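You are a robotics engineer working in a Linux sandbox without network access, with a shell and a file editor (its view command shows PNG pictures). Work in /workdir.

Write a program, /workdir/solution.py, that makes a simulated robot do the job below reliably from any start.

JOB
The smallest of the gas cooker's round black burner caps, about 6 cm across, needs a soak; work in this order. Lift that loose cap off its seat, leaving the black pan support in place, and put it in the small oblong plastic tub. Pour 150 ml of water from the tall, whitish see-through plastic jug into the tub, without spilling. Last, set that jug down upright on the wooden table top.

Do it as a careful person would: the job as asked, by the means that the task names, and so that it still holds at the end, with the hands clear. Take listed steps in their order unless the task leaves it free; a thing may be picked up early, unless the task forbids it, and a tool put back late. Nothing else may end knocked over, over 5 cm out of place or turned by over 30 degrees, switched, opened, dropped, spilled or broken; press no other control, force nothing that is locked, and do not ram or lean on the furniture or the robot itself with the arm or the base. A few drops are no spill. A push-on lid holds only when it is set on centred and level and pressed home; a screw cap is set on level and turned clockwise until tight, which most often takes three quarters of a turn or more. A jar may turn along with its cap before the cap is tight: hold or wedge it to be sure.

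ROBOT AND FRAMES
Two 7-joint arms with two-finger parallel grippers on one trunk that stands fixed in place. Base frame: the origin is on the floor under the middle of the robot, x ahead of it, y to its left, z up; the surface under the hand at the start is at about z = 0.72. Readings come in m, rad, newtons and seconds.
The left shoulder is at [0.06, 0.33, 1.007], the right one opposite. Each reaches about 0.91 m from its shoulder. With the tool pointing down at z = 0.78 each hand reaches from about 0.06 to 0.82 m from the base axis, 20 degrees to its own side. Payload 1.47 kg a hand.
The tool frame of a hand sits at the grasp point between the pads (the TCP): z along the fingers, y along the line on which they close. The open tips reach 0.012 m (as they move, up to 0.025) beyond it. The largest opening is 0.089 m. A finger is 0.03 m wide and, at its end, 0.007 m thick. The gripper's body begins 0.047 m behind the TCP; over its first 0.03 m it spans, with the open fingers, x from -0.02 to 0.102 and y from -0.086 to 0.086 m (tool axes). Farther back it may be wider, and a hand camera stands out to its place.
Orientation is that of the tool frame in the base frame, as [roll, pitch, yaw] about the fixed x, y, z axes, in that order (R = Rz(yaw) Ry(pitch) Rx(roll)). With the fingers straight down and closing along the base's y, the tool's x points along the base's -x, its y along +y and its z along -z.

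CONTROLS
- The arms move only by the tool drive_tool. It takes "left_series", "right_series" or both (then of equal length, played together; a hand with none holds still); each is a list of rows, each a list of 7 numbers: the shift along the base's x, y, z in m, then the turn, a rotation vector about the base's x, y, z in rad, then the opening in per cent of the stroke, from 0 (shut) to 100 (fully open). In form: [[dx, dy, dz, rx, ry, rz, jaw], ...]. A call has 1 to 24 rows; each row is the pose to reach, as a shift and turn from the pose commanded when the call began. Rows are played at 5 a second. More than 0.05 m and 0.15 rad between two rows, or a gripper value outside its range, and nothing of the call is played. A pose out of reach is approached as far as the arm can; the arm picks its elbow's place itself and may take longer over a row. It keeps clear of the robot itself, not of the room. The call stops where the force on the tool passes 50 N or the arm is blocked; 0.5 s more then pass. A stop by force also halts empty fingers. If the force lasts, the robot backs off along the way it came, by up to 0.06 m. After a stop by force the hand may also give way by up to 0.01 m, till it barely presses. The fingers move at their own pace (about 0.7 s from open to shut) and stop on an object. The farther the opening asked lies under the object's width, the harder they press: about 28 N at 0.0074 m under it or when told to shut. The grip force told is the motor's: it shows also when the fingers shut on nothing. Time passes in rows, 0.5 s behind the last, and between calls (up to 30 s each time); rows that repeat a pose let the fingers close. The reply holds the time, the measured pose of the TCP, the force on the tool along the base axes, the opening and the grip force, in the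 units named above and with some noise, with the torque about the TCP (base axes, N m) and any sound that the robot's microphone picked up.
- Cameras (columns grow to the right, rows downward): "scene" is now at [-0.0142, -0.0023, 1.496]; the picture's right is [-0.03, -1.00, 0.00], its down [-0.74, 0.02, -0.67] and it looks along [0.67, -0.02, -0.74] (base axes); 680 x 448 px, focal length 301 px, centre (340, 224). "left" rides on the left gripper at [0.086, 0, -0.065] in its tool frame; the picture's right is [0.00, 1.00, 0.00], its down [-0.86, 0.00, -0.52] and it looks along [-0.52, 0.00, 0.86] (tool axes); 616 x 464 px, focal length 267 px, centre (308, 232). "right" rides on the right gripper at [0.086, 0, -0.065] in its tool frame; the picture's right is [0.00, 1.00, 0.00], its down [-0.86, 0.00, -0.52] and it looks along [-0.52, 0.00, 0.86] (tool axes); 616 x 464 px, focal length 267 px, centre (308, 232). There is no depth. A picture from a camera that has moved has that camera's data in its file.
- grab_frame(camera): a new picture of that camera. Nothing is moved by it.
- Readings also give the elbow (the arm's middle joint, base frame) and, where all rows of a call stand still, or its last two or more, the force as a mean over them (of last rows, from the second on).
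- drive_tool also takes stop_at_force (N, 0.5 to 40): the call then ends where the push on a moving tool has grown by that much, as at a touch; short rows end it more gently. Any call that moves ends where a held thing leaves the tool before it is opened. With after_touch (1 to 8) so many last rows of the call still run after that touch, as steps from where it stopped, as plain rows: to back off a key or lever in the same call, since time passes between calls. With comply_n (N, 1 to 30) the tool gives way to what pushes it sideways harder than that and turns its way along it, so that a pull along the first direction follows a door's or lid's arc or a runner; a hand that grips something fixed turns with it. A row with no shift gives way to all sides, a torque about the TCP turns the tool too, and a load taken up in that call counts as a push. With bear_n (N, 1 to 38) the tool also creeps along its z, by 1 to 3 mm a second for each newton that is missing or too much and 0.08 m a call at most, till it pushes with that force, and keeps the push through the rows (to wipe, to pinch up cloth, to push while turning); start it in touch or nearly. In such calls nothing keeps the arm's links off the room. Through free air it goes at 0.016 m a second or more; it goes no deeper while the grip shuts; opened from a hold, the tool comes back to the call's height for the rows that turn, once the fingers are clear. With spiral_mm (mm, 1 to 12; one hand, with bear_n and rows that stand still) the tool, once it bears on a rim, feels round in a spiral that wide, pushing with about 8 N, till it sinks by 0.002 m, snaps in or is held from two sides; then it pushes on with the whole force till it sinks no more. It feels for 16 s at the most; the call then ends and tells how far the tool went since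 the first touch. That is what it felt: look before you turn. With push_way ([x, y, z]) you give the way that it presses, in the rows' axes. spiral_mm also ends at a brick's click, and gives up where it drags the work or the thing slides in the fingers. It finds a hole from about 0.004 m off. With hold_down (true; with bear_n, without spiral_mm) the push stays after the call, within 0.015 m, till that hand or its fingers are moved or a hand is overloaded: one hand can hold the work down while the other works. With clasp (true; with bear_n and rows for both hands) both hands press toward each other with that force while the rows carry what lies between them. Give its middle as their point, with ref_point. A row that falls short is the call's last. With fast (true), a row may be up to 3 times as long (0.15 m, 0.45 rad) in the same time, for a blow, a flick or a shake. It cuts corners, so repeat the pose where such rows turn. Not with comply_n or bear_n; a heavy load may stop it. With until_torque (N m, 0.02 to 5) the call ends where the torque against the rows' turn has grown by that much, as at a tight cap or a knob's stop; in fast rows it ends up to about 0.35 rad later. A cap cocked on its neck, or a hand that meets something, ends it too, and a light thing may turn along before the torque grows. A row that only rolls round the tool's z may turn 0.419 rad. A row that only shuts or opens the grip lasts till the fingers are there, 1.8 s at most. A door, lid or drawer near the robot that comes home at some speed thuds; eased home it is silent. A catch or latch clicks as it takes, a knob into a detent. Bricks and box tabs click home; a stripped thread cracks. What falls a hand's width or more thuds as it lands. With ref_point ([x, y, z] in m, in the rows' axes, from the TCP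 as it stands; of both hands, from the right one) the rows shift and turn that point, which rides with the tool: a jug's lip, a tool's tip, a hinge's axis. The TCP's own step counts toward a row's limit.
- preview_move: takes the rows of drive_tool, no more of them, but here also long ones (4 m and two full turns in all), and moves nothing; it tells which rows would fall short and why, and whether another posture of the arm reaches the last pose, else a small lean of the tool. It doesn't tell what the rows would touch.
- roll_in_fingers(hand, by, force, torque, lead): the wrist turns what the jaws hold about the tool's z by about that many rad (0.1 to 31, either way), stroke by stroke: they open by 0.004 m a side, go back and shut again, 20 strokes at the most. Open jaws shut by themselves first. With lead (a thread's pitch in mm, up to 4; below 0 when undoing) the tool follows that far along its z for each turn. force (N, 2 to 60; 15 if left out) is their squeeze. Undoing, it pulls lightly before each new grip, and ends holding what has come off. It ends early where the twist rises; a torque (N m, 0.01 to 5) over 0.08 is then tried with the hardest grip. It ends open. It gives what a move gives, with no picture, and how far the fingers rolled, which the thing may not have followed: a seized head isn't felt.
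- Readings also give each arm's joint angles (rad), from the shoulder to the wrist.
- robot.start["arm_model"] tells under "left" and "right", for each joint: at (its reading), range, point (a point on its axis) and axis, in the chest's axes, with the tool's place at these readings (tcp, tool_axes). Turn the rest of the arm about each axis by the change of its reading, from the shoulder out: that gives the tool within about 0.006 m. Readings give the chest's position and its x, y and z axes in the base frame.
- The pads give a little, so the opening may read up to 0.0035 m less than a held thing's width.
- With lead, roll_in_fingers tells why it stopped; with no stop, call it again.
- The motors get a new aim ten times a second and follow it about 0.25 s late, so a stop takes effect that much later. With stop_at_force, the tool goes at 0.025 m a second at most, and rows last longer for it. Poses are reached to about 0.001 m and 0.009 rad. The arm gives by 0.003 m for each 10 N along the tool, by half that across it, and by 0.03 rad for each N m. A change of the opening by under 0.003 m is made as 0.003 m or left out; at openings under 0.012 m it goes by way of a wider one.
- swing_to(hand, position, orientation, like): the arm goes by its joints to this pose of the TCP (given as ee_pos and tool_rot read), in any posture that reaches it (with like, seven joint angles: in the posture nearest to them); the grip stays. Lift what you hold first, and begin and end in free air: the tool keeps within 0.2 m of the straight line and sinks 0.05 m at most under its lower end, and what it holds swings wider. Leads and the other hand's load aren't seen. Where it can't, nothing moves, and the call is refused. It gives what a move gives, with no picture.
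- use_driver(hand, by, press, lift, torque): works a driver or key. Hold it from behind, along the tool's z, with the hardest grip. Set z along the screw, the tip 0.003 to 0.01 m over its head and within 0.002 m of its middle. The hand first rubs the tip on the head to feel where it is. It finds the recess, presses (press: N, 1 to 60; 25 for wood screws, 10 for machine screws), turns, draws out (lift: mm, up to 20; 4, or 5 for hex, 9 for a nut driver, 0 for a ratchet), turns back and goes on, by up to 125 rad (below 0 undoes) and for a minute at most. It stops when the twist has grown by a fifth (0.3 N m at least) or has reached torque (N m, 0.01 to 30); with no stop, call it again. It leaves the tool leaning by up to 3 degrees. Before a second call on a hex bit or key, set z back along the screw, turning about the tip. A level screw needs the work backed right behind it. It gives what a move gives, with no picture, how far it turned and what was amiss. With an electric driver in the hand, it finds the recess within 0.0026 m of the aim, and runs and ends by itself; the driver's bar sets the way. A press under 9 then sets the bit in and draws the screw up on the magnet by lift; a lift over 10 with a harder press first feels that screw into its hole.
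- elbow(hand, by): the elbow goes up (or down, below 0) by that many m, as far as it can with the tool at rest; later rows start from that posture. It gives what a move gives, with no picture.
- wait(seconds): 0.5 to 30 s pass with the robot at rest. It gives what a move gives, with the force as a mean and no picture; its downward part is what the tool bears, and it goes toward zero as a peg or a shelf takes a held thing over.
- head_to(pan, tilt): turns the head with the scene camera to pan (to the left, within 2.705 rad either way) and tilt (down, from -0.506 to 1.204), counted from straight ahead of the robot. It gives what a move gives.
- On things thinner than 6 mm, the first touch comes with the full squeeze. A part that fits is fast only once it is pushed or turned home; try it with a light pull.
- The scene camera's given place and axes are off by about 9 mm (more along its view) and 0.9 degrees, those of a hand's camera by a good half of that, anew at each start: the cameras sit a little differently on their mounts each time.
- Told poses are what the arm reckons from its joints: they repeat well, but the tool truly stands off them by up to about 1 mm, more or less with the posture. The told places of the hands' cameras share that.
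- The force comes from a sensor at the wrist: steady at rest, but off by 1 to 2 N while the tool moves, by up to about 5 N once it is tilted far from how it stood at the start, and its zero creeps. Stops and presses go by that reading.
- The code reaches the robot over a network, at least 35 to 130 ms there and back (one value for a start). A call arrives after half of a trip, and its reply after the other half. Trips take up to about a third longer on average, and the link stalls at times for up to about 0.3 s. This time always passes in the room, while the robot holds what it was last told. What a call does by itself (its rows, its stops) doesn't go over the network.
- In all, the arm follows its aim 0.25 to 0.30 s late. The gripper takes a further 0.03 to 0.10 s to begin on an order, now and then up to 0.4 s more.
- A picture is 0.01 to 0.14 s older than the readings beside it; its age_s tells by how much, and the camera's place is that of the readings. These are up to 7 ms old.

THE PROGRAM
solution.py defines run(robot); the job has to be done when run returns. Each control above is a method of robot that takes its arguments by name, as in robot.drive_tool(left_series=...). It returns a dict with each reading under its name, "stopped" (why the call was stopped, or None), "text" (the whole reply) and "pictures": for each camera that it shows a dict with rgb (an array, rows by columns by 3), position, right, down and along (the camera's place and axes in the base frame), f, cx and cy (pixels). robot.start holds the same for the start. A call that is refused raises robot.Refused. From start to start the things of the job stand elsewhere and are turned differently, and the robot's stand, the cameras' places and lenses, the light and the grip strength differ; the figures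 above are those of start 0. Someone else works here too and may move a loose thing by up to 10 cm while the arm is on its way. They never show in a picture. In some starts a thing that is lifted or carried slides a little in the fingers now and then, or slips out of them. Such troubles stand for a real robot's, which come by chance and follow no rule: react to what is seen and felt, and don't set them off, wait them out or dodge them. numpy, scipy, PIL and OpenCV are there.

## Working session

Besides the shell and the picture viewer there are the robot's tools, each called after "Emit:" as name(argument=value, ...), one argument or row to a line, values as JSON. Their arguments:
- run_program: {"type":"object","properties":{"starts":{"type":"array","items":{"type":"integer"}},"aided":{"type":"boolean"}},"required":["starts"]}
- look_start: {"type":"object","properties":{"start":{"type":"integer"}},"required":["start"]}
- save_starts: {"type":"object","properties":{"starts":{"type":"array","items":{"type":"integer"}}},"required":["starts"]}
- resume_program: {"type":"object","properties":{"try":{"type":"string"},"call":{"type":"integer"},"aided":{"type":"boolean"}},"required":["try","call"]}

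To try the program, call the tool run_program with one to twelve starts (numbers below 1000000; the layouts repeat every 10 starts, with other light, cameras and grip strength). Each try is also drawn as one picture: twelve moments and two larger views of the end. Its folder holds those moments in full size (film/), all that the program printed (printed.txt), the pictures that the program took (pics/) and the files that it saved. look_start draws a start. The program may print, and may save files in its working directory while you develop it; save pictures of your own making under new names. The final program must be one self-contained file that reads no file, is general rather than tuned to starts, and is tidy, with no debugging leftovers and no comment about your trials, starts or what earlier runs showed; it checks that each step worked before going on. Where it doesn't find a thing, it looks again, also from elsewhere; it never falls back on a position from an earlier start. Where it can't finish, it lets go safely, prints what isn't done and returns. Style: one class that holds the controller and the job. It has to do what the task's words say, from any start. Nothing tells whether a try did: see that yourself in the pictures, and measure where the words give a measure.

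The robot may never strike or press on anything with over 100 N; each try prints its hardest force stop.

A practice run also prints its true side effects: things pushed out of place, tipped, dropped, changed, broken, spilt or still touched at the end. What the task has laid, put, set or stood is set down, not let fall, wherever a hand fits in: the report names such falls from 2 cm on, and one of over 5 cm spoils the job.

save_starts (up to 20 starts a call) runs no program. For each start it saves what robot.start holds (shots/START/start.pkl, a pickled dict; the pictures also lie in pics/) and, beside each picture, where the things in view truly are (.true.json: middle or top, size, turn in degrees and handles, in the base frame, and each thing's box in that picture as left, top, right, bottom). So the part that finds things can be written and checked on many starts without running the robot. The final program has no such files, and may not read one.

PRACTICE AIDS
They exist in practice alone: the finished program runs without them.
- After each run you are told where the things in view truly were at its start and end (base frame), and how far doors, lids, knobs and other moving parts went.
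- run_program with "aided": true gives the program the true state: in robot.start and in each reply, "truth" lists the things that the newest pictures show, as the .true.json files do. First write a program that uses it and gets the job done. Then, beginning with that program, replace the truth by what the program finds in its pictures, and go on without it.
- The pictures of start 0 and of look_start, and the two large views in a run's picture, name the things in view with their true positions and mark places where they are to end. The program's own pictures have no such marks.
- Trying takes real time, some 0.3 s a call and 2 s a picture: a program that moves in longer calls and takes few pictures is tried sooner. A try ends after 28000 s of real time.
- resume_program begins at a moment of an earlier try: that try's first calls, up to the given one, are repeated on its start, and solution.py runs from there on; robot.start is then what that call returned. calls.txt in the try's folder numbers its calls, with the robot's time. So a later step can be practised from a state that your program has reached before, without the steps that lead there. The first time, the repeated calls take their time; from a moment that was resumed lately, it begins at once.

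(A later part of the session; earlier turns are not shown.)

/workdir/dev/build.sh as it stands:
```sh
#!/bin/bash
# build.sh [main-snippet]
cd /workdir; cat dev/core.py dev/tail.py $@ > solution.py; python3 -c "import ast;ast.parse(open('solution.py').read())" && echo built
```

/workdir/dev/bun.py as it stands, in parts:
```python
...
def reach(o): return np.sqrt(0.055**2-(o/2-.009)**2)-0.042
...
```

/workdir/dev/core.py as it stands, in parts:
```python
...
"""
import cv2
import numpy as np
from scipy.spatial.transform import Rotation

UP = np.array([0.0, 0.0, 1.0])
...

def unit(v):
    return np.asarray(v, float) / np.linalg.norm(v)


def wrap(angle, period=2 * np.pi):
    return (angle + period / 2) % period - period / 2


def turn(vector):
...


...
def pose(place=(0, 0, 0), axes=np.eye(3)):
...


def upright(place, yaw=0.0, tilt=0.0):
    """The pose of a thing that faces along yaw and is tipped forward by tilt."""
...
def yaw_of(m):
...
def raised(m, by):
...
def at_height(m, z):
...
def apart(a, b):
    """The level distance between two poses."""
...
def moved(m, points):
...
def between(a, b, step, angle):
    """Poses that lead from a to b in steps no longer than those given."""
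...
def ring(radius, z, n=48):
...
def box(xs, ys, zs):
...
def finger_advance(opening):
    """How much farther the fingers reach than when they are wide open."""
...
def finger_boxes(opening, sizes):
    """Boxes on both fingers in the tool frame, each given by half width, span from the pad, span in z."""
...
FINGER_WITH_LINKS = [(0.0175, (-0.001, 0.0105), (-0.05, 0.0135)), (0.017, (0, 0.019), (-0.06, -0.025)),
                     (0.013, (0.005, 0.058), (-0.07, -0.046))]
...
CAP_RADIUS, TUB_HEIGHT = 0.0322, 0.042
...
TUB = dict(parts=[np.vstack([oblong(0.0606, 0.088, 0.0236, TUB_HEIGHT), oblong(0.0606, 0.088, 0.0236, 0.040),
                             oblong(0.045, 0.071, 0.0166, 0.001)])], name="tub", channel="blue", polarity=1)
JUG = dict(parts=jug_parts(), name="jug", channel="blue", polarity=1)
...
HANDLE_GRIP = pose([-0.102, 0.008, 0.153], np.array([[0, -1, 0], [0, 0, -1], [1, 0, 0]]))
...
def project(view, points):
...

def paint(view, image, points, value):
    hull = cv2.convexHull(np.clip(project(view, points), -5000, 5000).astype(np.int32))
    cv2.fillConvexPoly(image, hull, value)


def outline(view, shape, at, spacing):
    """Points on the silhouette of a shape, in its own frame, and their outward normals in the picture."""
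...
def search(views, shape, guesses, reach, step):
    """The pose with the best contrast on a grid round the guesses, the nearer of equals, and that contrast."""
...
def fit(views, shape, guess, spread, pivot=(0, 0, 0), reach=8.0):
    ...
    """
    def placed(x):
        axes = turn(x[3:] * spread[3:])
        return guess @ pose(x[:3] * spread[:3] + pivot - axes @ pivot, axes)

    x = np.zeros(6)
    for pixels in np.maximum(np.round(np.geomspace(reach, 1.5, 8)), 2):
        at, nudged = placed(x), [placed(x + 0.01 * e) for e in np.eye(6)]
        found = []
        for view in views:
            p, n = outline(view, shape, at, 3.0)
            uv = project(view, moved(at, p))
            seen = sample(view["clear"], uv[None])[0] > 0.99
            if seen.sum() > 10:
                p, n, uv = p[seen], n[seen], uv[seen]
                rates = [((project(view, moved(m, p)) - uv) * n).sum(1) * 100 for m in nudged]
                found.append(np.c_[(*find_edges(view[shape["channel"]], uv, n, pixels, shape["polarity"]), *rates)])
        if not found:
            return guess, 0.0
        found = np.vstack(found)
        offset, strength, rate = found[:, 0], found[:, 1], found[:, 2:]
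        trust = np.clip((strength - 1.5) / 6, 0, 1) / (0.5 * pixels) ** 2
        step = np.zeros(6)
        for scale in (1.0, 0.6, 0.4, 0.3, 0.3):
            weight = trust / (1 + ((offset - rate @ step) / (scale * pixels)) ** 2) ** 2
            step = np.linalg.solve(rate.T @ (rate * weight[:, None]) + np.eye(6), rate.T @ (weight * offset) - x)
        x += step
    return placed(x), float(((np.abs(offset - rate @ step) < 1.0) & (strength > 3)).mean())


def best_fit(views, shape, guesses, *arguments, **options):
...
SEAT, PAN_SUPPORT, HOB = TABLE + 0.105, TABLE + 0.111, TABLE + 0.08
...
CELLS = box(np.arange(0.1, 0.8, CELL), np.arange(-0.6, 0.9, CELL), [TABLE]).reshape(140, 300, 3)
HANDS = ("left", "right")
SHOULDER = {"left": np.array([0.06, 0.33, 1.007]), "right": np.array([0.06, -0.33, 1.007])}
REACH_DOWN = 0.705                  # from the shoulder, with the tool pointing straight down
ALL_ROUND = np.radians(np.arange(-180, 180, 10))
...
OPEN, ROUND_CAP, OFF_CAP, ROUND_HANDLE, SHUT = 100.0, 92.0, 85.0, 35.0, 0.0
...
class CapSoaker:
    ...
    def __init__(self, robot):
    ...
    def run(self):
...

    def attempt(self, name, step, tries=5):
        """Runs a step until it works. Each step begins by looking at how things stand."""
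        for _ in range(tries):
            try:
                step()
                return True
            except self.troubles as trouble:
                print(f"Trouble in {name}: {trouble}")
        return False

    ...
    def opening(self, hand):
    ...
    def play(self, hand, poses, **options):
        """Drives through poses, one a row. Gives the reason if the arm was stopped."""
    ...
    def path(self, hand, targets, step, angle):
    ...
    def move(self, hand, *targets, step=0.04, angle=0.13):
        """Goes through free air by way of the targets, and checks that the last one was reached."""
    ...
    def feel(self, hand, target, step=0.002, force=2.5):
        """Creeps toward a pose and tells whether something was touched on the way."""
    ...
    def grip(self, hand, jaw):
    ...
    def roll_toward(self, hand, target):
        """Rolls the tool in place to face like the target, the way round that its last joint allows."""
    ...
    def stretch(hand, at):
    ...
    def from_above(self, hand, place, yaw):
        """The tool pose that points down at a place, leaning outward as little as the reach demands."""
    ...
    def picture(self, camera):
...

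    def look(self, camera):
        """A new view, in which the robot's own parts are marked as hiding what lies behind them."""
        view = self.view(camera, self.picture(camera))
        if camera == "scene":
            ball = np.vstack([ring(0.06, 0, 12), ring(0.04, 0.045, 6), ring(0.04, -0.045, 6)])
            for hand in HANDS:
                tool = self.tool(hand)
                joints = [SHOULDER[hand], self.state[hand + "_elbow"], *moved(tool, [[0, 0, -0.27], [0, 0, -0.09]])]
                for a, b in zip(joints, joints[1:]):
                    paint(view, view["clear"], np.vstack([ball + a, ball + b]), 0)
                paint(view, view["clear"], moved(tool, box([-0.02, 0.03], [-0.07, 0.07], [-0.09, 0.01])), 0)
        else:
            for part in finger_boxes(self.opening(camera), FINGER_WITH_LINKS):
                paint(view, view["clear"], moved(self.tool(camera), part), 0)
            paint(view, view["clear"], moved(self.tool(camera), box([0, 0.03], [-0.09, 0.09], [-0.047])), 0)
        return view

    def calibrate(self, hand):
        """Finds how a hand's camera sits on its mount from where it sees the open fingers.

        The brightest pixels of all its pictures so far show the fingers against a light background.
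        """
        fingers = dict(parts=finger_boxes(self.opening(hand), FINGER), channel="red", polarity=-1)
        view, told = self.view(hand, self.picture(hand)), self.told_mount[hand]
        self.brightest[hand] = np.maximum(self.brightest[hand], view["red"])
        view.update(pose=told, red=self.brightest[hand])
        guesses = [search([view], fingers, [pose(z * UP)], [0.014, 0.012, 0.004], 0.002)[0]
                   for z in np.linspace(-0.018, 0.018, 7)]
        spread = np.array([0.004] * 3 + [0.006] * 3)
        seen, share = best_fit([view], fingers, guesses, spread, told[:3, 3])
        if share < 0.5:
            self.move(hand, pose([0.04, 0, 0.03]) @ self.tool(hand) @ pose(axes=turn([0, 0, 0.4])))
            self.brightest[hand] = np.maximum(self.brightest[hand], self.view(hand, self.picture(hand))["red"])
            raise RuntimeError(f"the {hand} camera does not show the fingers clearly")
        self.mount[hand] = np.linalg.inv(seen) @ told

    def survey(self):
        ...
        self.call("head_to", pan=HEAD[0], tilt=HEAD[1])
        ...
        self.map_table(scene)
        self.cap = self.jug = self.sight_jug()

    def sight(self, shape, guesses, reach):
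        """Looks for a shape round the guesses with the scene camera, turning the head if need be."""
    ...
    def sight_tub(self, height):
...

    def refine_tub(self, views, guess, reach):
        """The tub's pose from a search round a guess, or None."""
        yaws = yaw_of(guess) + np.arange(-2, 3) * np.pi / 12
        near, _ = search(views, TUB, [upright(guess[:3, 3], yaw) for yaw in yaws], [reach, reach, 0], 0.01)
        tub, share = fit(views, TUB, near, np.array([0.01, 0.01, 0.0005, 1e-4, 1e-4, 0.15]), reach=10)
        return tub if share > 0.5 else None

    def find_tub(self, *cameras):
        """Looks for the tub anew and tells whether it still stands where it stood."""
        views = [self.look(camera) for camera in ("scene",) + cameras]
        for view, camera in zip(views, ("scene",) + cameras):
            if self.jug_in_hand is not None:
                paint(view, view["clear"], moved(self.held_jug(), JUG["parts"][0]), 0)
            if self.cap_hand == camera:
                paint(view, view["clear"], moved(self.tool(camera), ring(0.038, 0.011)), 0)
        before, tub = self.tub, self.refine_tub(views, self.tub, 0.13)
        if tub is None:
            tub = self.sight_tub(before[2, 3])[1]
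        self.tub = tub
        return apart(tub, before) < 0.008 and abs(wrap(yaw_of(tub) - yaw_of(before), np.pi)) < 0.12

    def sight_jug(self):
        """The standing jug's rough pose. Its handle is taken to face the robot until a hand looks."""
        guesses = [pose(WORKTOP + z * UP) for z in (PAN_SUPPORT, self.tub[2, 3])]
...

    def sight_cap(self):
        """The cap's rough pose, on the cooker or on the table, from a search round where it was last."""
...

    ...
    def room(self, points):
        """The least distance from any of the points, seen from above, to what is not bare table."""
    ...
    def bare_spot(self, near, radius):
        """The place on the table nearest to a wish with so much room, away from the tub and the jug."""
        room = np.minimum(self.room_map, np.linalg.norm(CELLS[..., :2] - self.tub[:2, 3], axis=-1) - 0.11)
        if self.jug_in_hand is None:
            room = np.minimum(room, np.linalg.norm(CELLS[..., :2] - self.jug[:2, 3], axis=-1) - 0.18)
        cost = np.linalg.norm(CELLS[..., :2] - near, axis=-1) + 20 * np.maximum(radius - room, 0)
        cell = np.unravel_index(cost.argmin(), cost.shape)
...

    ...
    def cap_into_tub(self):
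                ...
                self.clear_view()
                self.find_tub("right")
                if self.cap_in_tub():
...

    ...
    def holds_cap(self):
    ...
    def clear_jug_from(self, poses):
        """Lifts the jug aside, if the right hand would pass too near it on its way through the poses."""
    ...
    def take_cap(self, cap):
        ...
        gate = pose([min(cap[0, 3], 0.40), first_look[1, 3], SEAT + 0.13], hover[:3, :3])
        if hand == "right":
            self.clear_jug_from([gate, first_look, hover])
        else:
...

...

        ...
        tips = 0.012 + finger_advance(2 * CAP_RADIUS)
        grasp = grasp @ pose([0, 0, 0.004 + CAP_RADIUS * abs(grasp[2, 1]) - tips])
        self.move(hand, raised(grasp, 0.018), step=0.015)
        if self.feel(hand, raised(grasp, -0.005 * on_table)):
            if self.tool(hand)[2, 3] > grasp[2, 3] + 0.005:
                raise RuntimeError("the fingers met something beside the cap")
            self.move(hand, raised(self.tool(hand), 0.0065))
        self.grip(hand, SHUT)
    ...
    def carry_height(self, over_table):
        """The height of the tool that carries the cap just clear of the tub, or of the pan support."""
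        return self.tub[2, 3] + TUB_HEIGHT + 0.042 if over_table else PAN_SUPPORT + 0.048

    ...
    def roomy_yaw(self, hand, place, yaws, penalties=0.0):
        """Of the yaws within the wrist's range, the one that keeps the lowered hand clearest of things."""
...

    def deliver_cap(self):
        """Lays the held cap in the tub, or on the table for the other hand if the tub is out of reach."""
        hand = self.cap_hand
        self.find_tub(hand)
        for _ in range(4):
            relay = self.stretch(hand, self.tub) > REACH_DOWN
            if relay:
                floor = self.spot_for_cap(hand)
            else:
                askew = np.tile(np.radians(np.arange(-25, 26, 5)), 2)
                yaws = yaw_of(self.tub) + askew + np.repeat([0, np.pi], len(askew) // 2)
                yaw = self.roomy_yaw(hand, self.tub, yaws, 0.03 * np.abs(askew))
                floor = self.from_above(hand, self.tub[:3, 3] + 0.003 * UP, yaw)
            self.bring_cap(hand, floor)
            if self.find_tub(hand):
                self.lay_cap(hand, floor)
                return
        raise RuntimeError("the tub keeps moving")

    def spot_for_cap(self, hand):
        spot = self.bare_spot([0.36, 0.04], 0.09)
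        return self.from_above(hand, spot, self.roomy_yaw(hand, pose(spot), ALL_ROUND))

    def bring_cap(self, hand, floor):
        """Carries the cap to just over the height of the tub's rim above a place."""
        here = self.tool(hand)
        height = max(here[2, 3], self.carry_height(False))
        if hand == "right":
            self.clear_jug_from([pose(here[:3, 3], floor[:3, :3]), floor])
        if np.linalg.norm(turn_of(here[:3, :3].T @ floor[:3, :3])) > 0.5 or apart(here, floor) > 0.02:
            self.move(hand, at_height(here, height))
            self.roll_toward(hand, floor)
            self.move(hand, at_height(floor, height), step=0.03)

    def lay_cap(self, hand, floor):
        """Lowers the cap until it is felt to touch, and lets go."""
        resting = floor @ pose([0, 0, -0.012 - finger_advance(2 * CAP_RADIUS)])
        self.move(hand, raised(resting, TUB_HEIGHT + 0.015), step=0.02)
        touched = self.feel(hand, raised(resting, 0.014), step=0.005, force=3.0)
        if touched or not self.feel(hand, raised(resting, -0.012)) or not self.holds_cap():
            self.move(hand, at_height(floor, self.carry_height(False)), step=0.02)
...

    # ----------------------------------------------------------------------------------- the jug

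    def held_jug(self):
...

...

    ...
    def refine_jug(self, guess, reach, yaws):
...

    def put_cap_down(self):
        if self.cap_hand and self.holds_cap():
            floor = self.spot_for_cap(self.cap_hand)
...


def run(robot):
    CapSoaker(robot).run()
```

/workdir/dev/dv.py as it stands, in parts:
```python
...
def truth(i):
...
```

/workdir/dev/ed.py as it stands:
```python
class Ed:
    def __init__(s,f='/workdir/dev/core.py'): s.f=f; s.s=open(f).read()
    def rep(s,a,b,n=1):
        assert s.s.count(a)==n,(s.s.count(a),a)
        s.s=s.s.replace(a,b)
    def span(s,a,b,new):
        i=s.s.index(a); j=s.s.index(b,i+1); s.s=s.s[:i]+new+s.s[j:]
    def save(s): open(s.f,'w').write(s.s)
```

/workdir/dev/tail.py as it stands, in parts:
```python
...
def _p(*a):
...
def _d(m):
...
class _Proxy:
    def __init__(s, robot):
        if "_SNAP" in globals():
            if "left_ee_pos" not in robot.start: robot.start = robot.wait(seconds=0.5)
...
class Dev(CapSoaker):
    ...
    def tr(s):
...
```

View /workdir/dev/m.png

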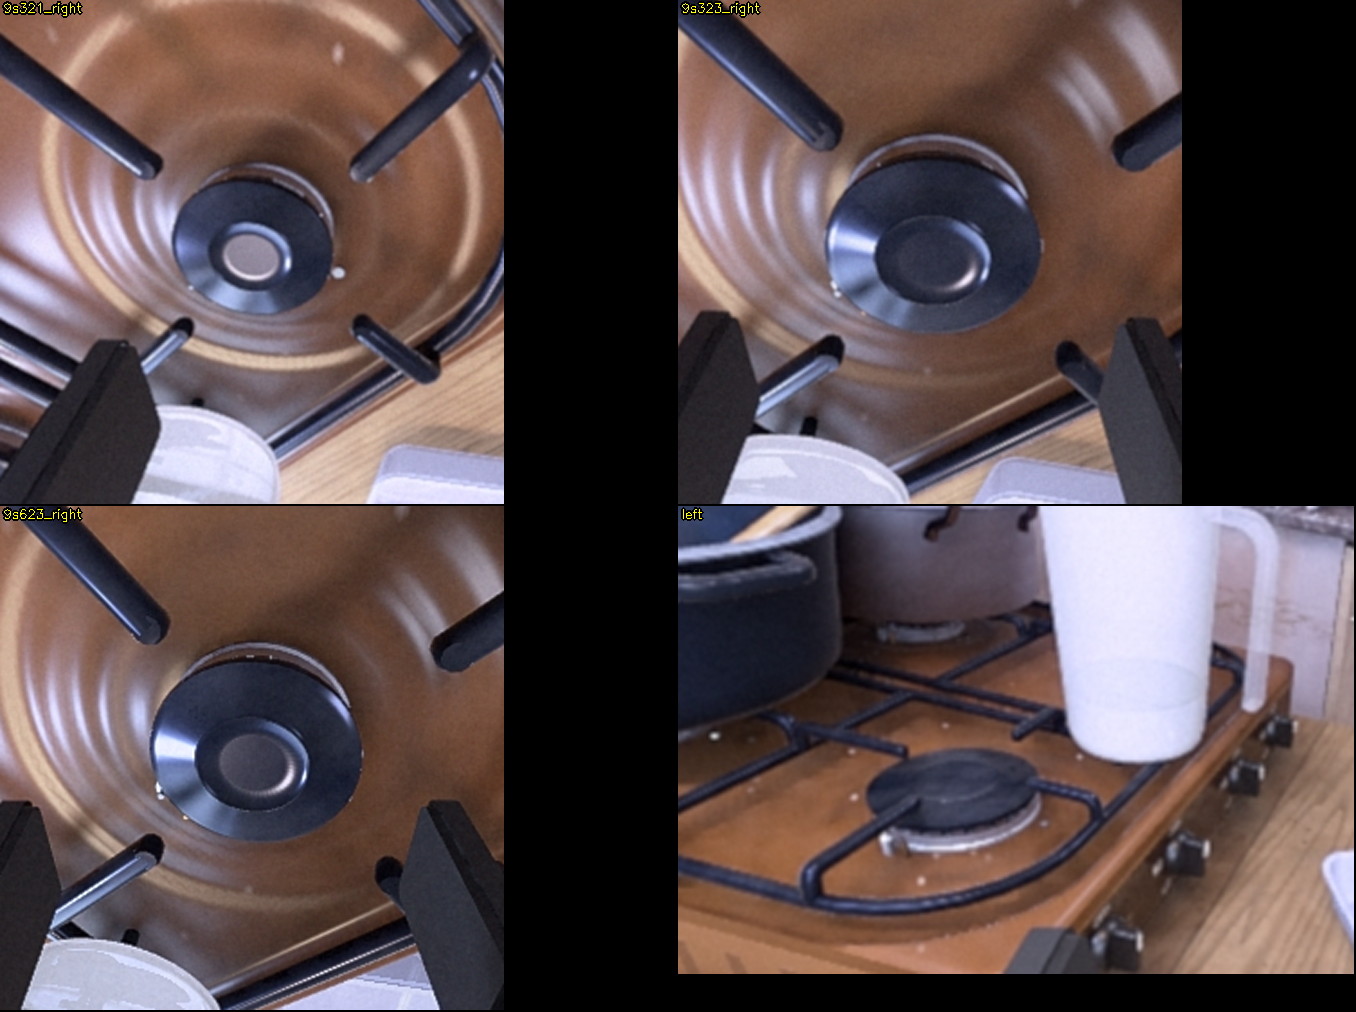

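```bash
cd /workdir && cp dev/core.py dev/core_v009.py && python3 - <<'EOF'
import sys; sys.path.insert(0,'dev')
from ed import Ed
e=Ed()
e.rep('''import cv2
import numpy as np
''','''from contextlib import suppress

import cv2
import numpy as np
''')
e.rep('''def unit(v):
    return np.asarray(v, float) / np.linalg.norm(v)


''','')
e.rep('''def paint(view, image, points, value):
    hull = cv2.convexHull(np.clip(project(view, points), -5000, 5000).astype(np.int32))
    cv2.fillConvexPoly(image, hull, value)
''','''def paint(view, image, points, value):
    """Fills what the hull of the points covers in the picture."""
    if ((points - view["pose"][:3, 3]) @ view["pose"][:3, 2]).max() > 0:
        hull = cv2.convexHull(np.clip(project(view, points), -5000, 5000).astype(np.int32))
        cv2.fillConvexPoly(image, hull, value)
''')
e.rep('''        found = []
        for view in views:''','''        found, shown = [], 0.0
        for view in views:''')
e.rep('''            if seen.sum() > 10:
''','''            shown = max(shown, seen.mean())
            if seen.sum() > 10:
''')
e.rep('''    return placed(x), float(((np.abs(offset - rate @ step) < 1.0) & (strength > 3)).mean())
''','''    on_edge = (np.abs(offset - rate @ step) < 1.0) & (strength > 3)
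    return placed(x), float(on_edge.mean() * min(shown / 0.25, 1))
''')
e.span('''    def look(self, camera):''','''    def calibrate(''','''    def look(self, camera):
        """A new view, in which the robot's own parts and what it holds are marked as hiding what lies behind."""
        view, hiding = self.view(camera, self.picture(camera)), []
        ball = np.vstack([ring(0.06, 0, 12), ring(0.04, 0.045, 6), ring(0.04, -0.045, 6)])
        for hand in HANDS:
            tool = self.tool(hand)
            if hand == camera:
                parts = finger_boxes(self.opening(hand), FINGER_WITH_LINKS) + [box([0, 0.03], [-0.09, 0.09], [-0.047])]
            else:
                parts = [box([-0.02, 0.03], [-0.07, 0.07], [-0.09, 0.01])]
                joints = [SHOULDER[hand], self.state[hand + "_elbow"], *moved(tool, [[0, 0, -0.27], [0, 0, -0.09]])]
                hiding += [np.vstack([ball + a, ball + b]) for a, b in zip(joints, joints[1:])]
            hiding += [moved(tool, part) for part in parts + [ring(0.038, 0.011)] * (hand == self.cap_hand)]
        for points in hiding:
            paint(view, view["clear"], points, 0)
        return view

''')
e.span('''    def refine_tub(''','''    def sight_jug(''','''    def refine_tub(self, views, guess, reach):
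        """The tub's pose from a search round a guess, or None."""
        turned = [upright(guess[:3, 3], yaw_of(guess) + k * np.pi / 12) for k in range(-2, 3)]
        near = [search([view], TUB, turned, [reach, reach, 0], 0.01)[0] for view in views]
        tub, share = best_fit(views, TUB, near + [guess], np.array([0.01, 0.01, 0.0005, 1e-4, 1e-4, 0.15]), reach=10)
        return tub if share > 0.5 else None

    def find_tub(self):
        """Looks for the tub anew and tells whether it still stands where it stood."""
        views = [self.look(camera) for camera in ("scene", self.cap_hand or "right")]
        if self.jug_in_hand is not None:
            for view in views:
                paint(view, view["clear"], moved(self.held_jug(), JUG["parts"][0]), 0)
        tub = self.refine_tub(views, self.tub, 0.13)
        if tub is None:
            tub = self.sight_tub(self.tub[2, 3])[1]
        still = apart(tub, self.tub) < 0.015 and abs(wrap(yaw_of(tub) - yaw_of(self.tub), np.pi)) < 0.12
        seen_from_near = apart(views[1]["pose"], tub) < 0.15
        if seen_from_near or not still:
            self.tub = tub
        return still

''')
e.rep('''    def sight_cap(self):''','''    def follow_jug(self):
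        """Looks for the standing jug anew. While an arm hides it, the place where it was last seen holds."""
        with suppress(RuntimeError):
            self.jug = self.sight_jug()

    def sight_cap(self):''')
e.rep('self.find_tub("right")','self.find_tub()',4)
e.rep('''            self.jug = self.sight_jug()
            way =''','''            way =''')
e.rep('''        if hand == "right":
            self.clear_jug_from([gate, first_look, hover])''','''        if hand == "right":
            self.clear_jug_from([gate, first_look, hover])''')
e.rep('''        if self.jug_in_hand is None:
            way =''','''        if self.jug_in_hand is None:
            self.follow_jug()
            way =''')
e.rep('''        jug = self.sight_jug()
        self.move("left", jug @ pose([0.02, 0.22, 0.06]) @ HANDLE_GRIP)
        jug = self.refine_jug(jug, 0.12,''','''        self.follow_jug()
        self.move("left", self.jug @ pose([0.02, 0.22, 0.06]) @ HANDLE_GRIP)
        jug = self.refine_jug(self.jug, 0.12,''')
e.rep("0.004 + CAP_RADIUS * abs(grasp[2, 1]) - tips","0.006 + CAP_RADIUS * abs(grasp[2, 1]) - tips")
e.rep("if self.feel(hand, raised(grasp, -0.005 * on_table)):","if self.feel(hand, raised(grasp, -0.004 * on_table)):")
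e.rep("> grasp[2, 3] + 0.005:","> grasp[2, 3] + 0.007:")
e.rep("raised(self.tool(hand), 0.0065))","raised(self.tool(hand), 0.005))")
e.rep("self.tub[2, 3] + TUB_HEIGHT + 0.042 if over_table","self.tub[2, 3] + TUB_HEIGHT + 0.034 if over_table")
e.span('''    def deliver_cap(self):''','''    # ----------------------------------------------------------------------------------- the jug''','''    def deliver_cap(self):
        """Lays the held cap in the tub, or on the table for the other hand if the tub is out of reach."""
        hand = self.cap_hand
        for _ in range(4):
            if self.stretch(hand, self.tub) > REACH_DOWN:
                self.put_cap_down()
                return
            askew = np.tile(np.radians(np.arange(-25, 26, 5)), 2)
            yaws = yaw_of(self.tub) + askew + np.repeat([0, np.pi], len(askew) // 2)
            yaw = self.roomy_yaw(hand, self.tub, yaws, 0.03 * np.abs(askew))
            self.bring_cap(self.from_above(hand, self.tub[:3, 3], yaw))
            if self.check_tub_below():
                self.lay_cap(self.from_above(hand, self.tub[:3, 3] + 0.002 * UP, yaw))
                return
        raise RuntimeError("the tub keeps moving")

    def check_tub_below(self):
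        """Whether the tub is still under the held cap. Where it is hidden, the hand backs off to look."""
        for _ in range(2):
            with suppress(RuntimeError):
                return self.find_tub()
            self.move(self.cap_hand, pose([-0.05, 0, 0.08]) @ self.tool(self.cap_hand), step=0.03)
        return self.find_tub()

    def put_cap_down(self):
        """Lays a held cap on a bare part of the table, between the hands."""
        hand = self.cap_hand
        if hand and self.holds_cap():
            spot = self.bare_spot([0.37, 0.15], 0.09)
            floor = self.from_above(hand, spot, self.roomy_yaw(hand, pose(spot), ALL_ROUND))
            self.bring_cap(floor)
            self.lay_cap(floor)

    def bring_cap(self, floor):
        """Carries the cap to above a place, low where the way leads over bare table."""
        hand = self.cap_hand
        start = pose(self.tool(hand)[:3, 3], floor[:3, :3])
        if hand == "right":
            self.clear_jug_from([start, floor])
        rooms = [self.room(m[None, :3, 3]) for m in between(start, floor, 0.01, 1.0)]
        height = self.carry_height(rooms[0] > 0.09 and min(rooms) > min(0.08, rooms[-1] - 0.005))
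        self.move(hand, at_height(self.tool(hand), height), step=0.02)
        self.roll_toward(hand, floor)
        self.move(hand, at_height(floor, height), step=0.03)

    def lay_cap(self, floor):
        """Lowers the cap until it is felt to touch, and lets go."""
        hand = self.cap_hand
        resting = floor @ pose([0, 0, -0.012 - finger_advance(2 * CAP_RADIUS)])
        self.move(hand, at_height(resting, self.tool(hand)[2, 3]), raised(resting, TUB_HEIGHT + 0.008), step=0.02)
        touched = self.feel(hand, raised(resting, 0.014), step=0.005, force=3.0)
        if touched or not self.feel(hand, raised(resting, -0.012)) or not self.holds_cap():
            self.move(hand, at_height(floor, self.carry_height(True)), step=0.02)
            raise RuntimeError("the cap did not come to rest where it should")
        self.grip(hand, OFF_CAP)
        self.cap, self.cap_hand = pose(floor[:3, 3]), None
        self.move(hand, raised(self.tool(hand), 0.06), step=0.015)

''')
e.span('''    def put_cap_down(self):
        if self.cap_hand and self.holds_cap():''','''def run(robot):''','''
''')
e.rep("def attempt(self, name, step, tries=5):","def attempt(self, name, step, tries=8):")
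e.save()
t=Ed('/workdir/dev/tail.py')
t.rep('''    def __init__(s, robot):
        s.jug_in_hand = s.tub = None;''','''    def __init__(s, robot):
        s.jug_in_hand = s.tub = s.cap_hand = None;''')
t.save()
EOF
tail -22 dev/core.py; cat dev/t_off.py | head -60
```

```text
                aim += 0.003
            else:
                seconds = FLOW_TIME * np.log(excess / (excess - missing)) - 1.0
                if seconds < 0.5:
                    break
                self.call("wait", seconds=float(seconds))
            times = np.arange(clock, self.state["clock"], 0.05)
            for t in np.interp(times, [clock, self.state["clock"] - 0.5], [tilt, tilt_of(self.held_jug())]):
                self.expected -= max(self.expected - capacity(t - self.crest_error), 0) * 0.05 / FLOW_TIME

    # ----------------------------------------------------------------------------------- the end

    def finish(self):
        self.stand_jug()
        self.clear_view()
        jug, share = fit([self.look("left"), self.look("scene")], JUG, self.jug, np.array([0.005] * 3 + [0.02] * 3))
        if share < 0.4 or jug[2, 2] < 0.99 or abs(jug[2, 3] - self.tub[2, 3]) > 0.015:
            raise RuntimeError("the jug is not seen standing on the table")


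def run(robot):
    CapSoaker(robot).run()
from dv import *; import core; from core import *; import time
class Fake:
    Refused=ValueError
    def __init__(s,st): s.start=st
    def grab_frame(s,camera): return s.start
    def head_to(s,**k): return s.start
ims=[];labs=[]
for i in range(20):
    st=pickle.load(open(f'shots/{i}/start.pkl','rb')); c=CapSoaker(Fake(st)); T=truth(i); out=[]
    v,c.tub=c.sight_tub(TABLE); c.map_table(v)
    c.cap=pose(np.array(T['plastic jug']['centre']))
    g,sc=search([v],CAP,[at_height(c.cap,z) for z in (SEAT,TABLE)],[.25,.25,0],.008)
    try:
        cap=c.sight_cap(); print(i,(cap[:3,3]-T['small burner cap']['centre'])*1000,round(sc,2))
    except RuntimeError as e: print(i,e,round(sc,2))
    o=sample(v['rgb'],project(v,CELLS)).clip(0,255).astype(np.uint8)[...,::-1].copy()
    o=cv2.resize(o,None,fx=1.2,fy=1.2); m=cv2.resize((c.room_map>0).astype(np.uint8),None,fx=1.2,fy=1.2,interpolation=cv2.INTER_NEAREST)
    cv2.drawContours(o,cv2.findContours(m,cv2.RETR_LIST,cv2.CHAIN_APPROX_NONE)[0],-1,(0,255,0),1)
    ims.append(o[::-1,::-1]); labs.append(i)
sheet('dev/c.png',ims,4,labs)
```

```bash
cd /workdir && python3 - <<'EOF'
import sys; sys.path.insert(0,'dev')
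from ed import Ed
e=Ed()
e.span('''    def bare_spot(''','''        cost = np.linalg.norm(CELLS''','''    def bare_spot(self, near, radius):
        """The place on the table nearest to a wish with so much room, away from the job's loose things."""
        room = self.room_map
        for thing, margin, held in ((self.tub, 0.11, False), (self.jug, 0.18, self.jug_in_hand is not None),
                                    (self.cap, 0.15, self.cap_hand is not None or apart(self.cap, self.tub) < 0.06)):
            if not held:
                room = np.minimum(room, np.linalg.norm(CELLS[..., :2] - thing[:2, 3], axis=-1) - margin)
''')
e.rep("for thing, margin, held in","for thing, margin, gone in"); e.rep("            if not held:\n","            if not gone:\n")
e.rep('''        on_table = cap[2, 3] < HOB - 0.02
        hand = "right"''','''        self.cap, on_table, hand = cap, cap[2, 3] < HOB - 0.02, "right"''')
e.save()
EOF
cat > dev/x_drop.py <<'EOF'

_TUBS = [(0.382,0.004),(0.285,0.04),(0.447,0.44),(0.366,0.089),(0.468,0.169),(0.273,-0.133),(0.494,0.083),(0.477,0.024),(0.378,-0.048),(0.493,0.039)]
def _layout(me):
    c = me.robot.truth["clear plastic tub"]["centre"]
    return int(np.argmin([np.hypot(c[0]-x, c[1]-y) for x, y in _TUBS]))
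def _main(me):
    k = _layout(me)
    if k in (2, 3):
        return me.run()
    drop = {0: 0.025, 1: 0.05, 4: 0.075, 6: 0.10, 7: 0.125, 8: 0.15, 9: 0.18}.get(k)
    move0, done = me.move, []
    def move(hand, *targets, **o):
        if me.cap_hand == hand and not done and targets[-1][0, 3] < 0.45:
            done.append(1)
            if drop is None:
                move0(hand, *targets, **o)
                move0(hand, at_height(me.tool(hand), 0.80)); a = me.tool(hand)
                for i in range(8):
                    b = pose([0.03, 0.3, 0.0]) @ a
                    move0(hand, b, a)
                    me.play(hand, between(a, a @ pose(axes=turn([0, 0, -1.4])), 1, 0.36) + between(a @ pose(axes=turn([0, 0, -1.4])), a, 1, 0.36))
                    me.look(hand); _p("END shuttle", i, me.opening(hand))
                return
            x = me.tool(hand)[0, 3] - drop
            way = [m for m in me.path(hand, targets, 0.005, 0.1) if m[0, 3] > x]
            move0(hand, *([targets[0]] if way[-1][0, 3] < targets[0][0, 3] else []), way[-1], **o)
            me.grip(hand, OPEN); me.grip(hand, SHUT); me.look(hand); me.look("scene")
            _p("END dropped at", _d(me.tool(hand)), me.tr())
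            raise RuntimeError("practice drop")
        return move0(hand, *targets, **o)
    me.move = move
    me.attempt("survey", me.survey)
    _p("END cap step", me.attempt("cap", me.cap_into_tub, tries=4), me.tr())
EOF
dev/build.sh dev/x_drop.py && python3 -m pyflakes dev/core.py 2>&1 | head
```

```text
built
python3.13: No module named pyflakes
```

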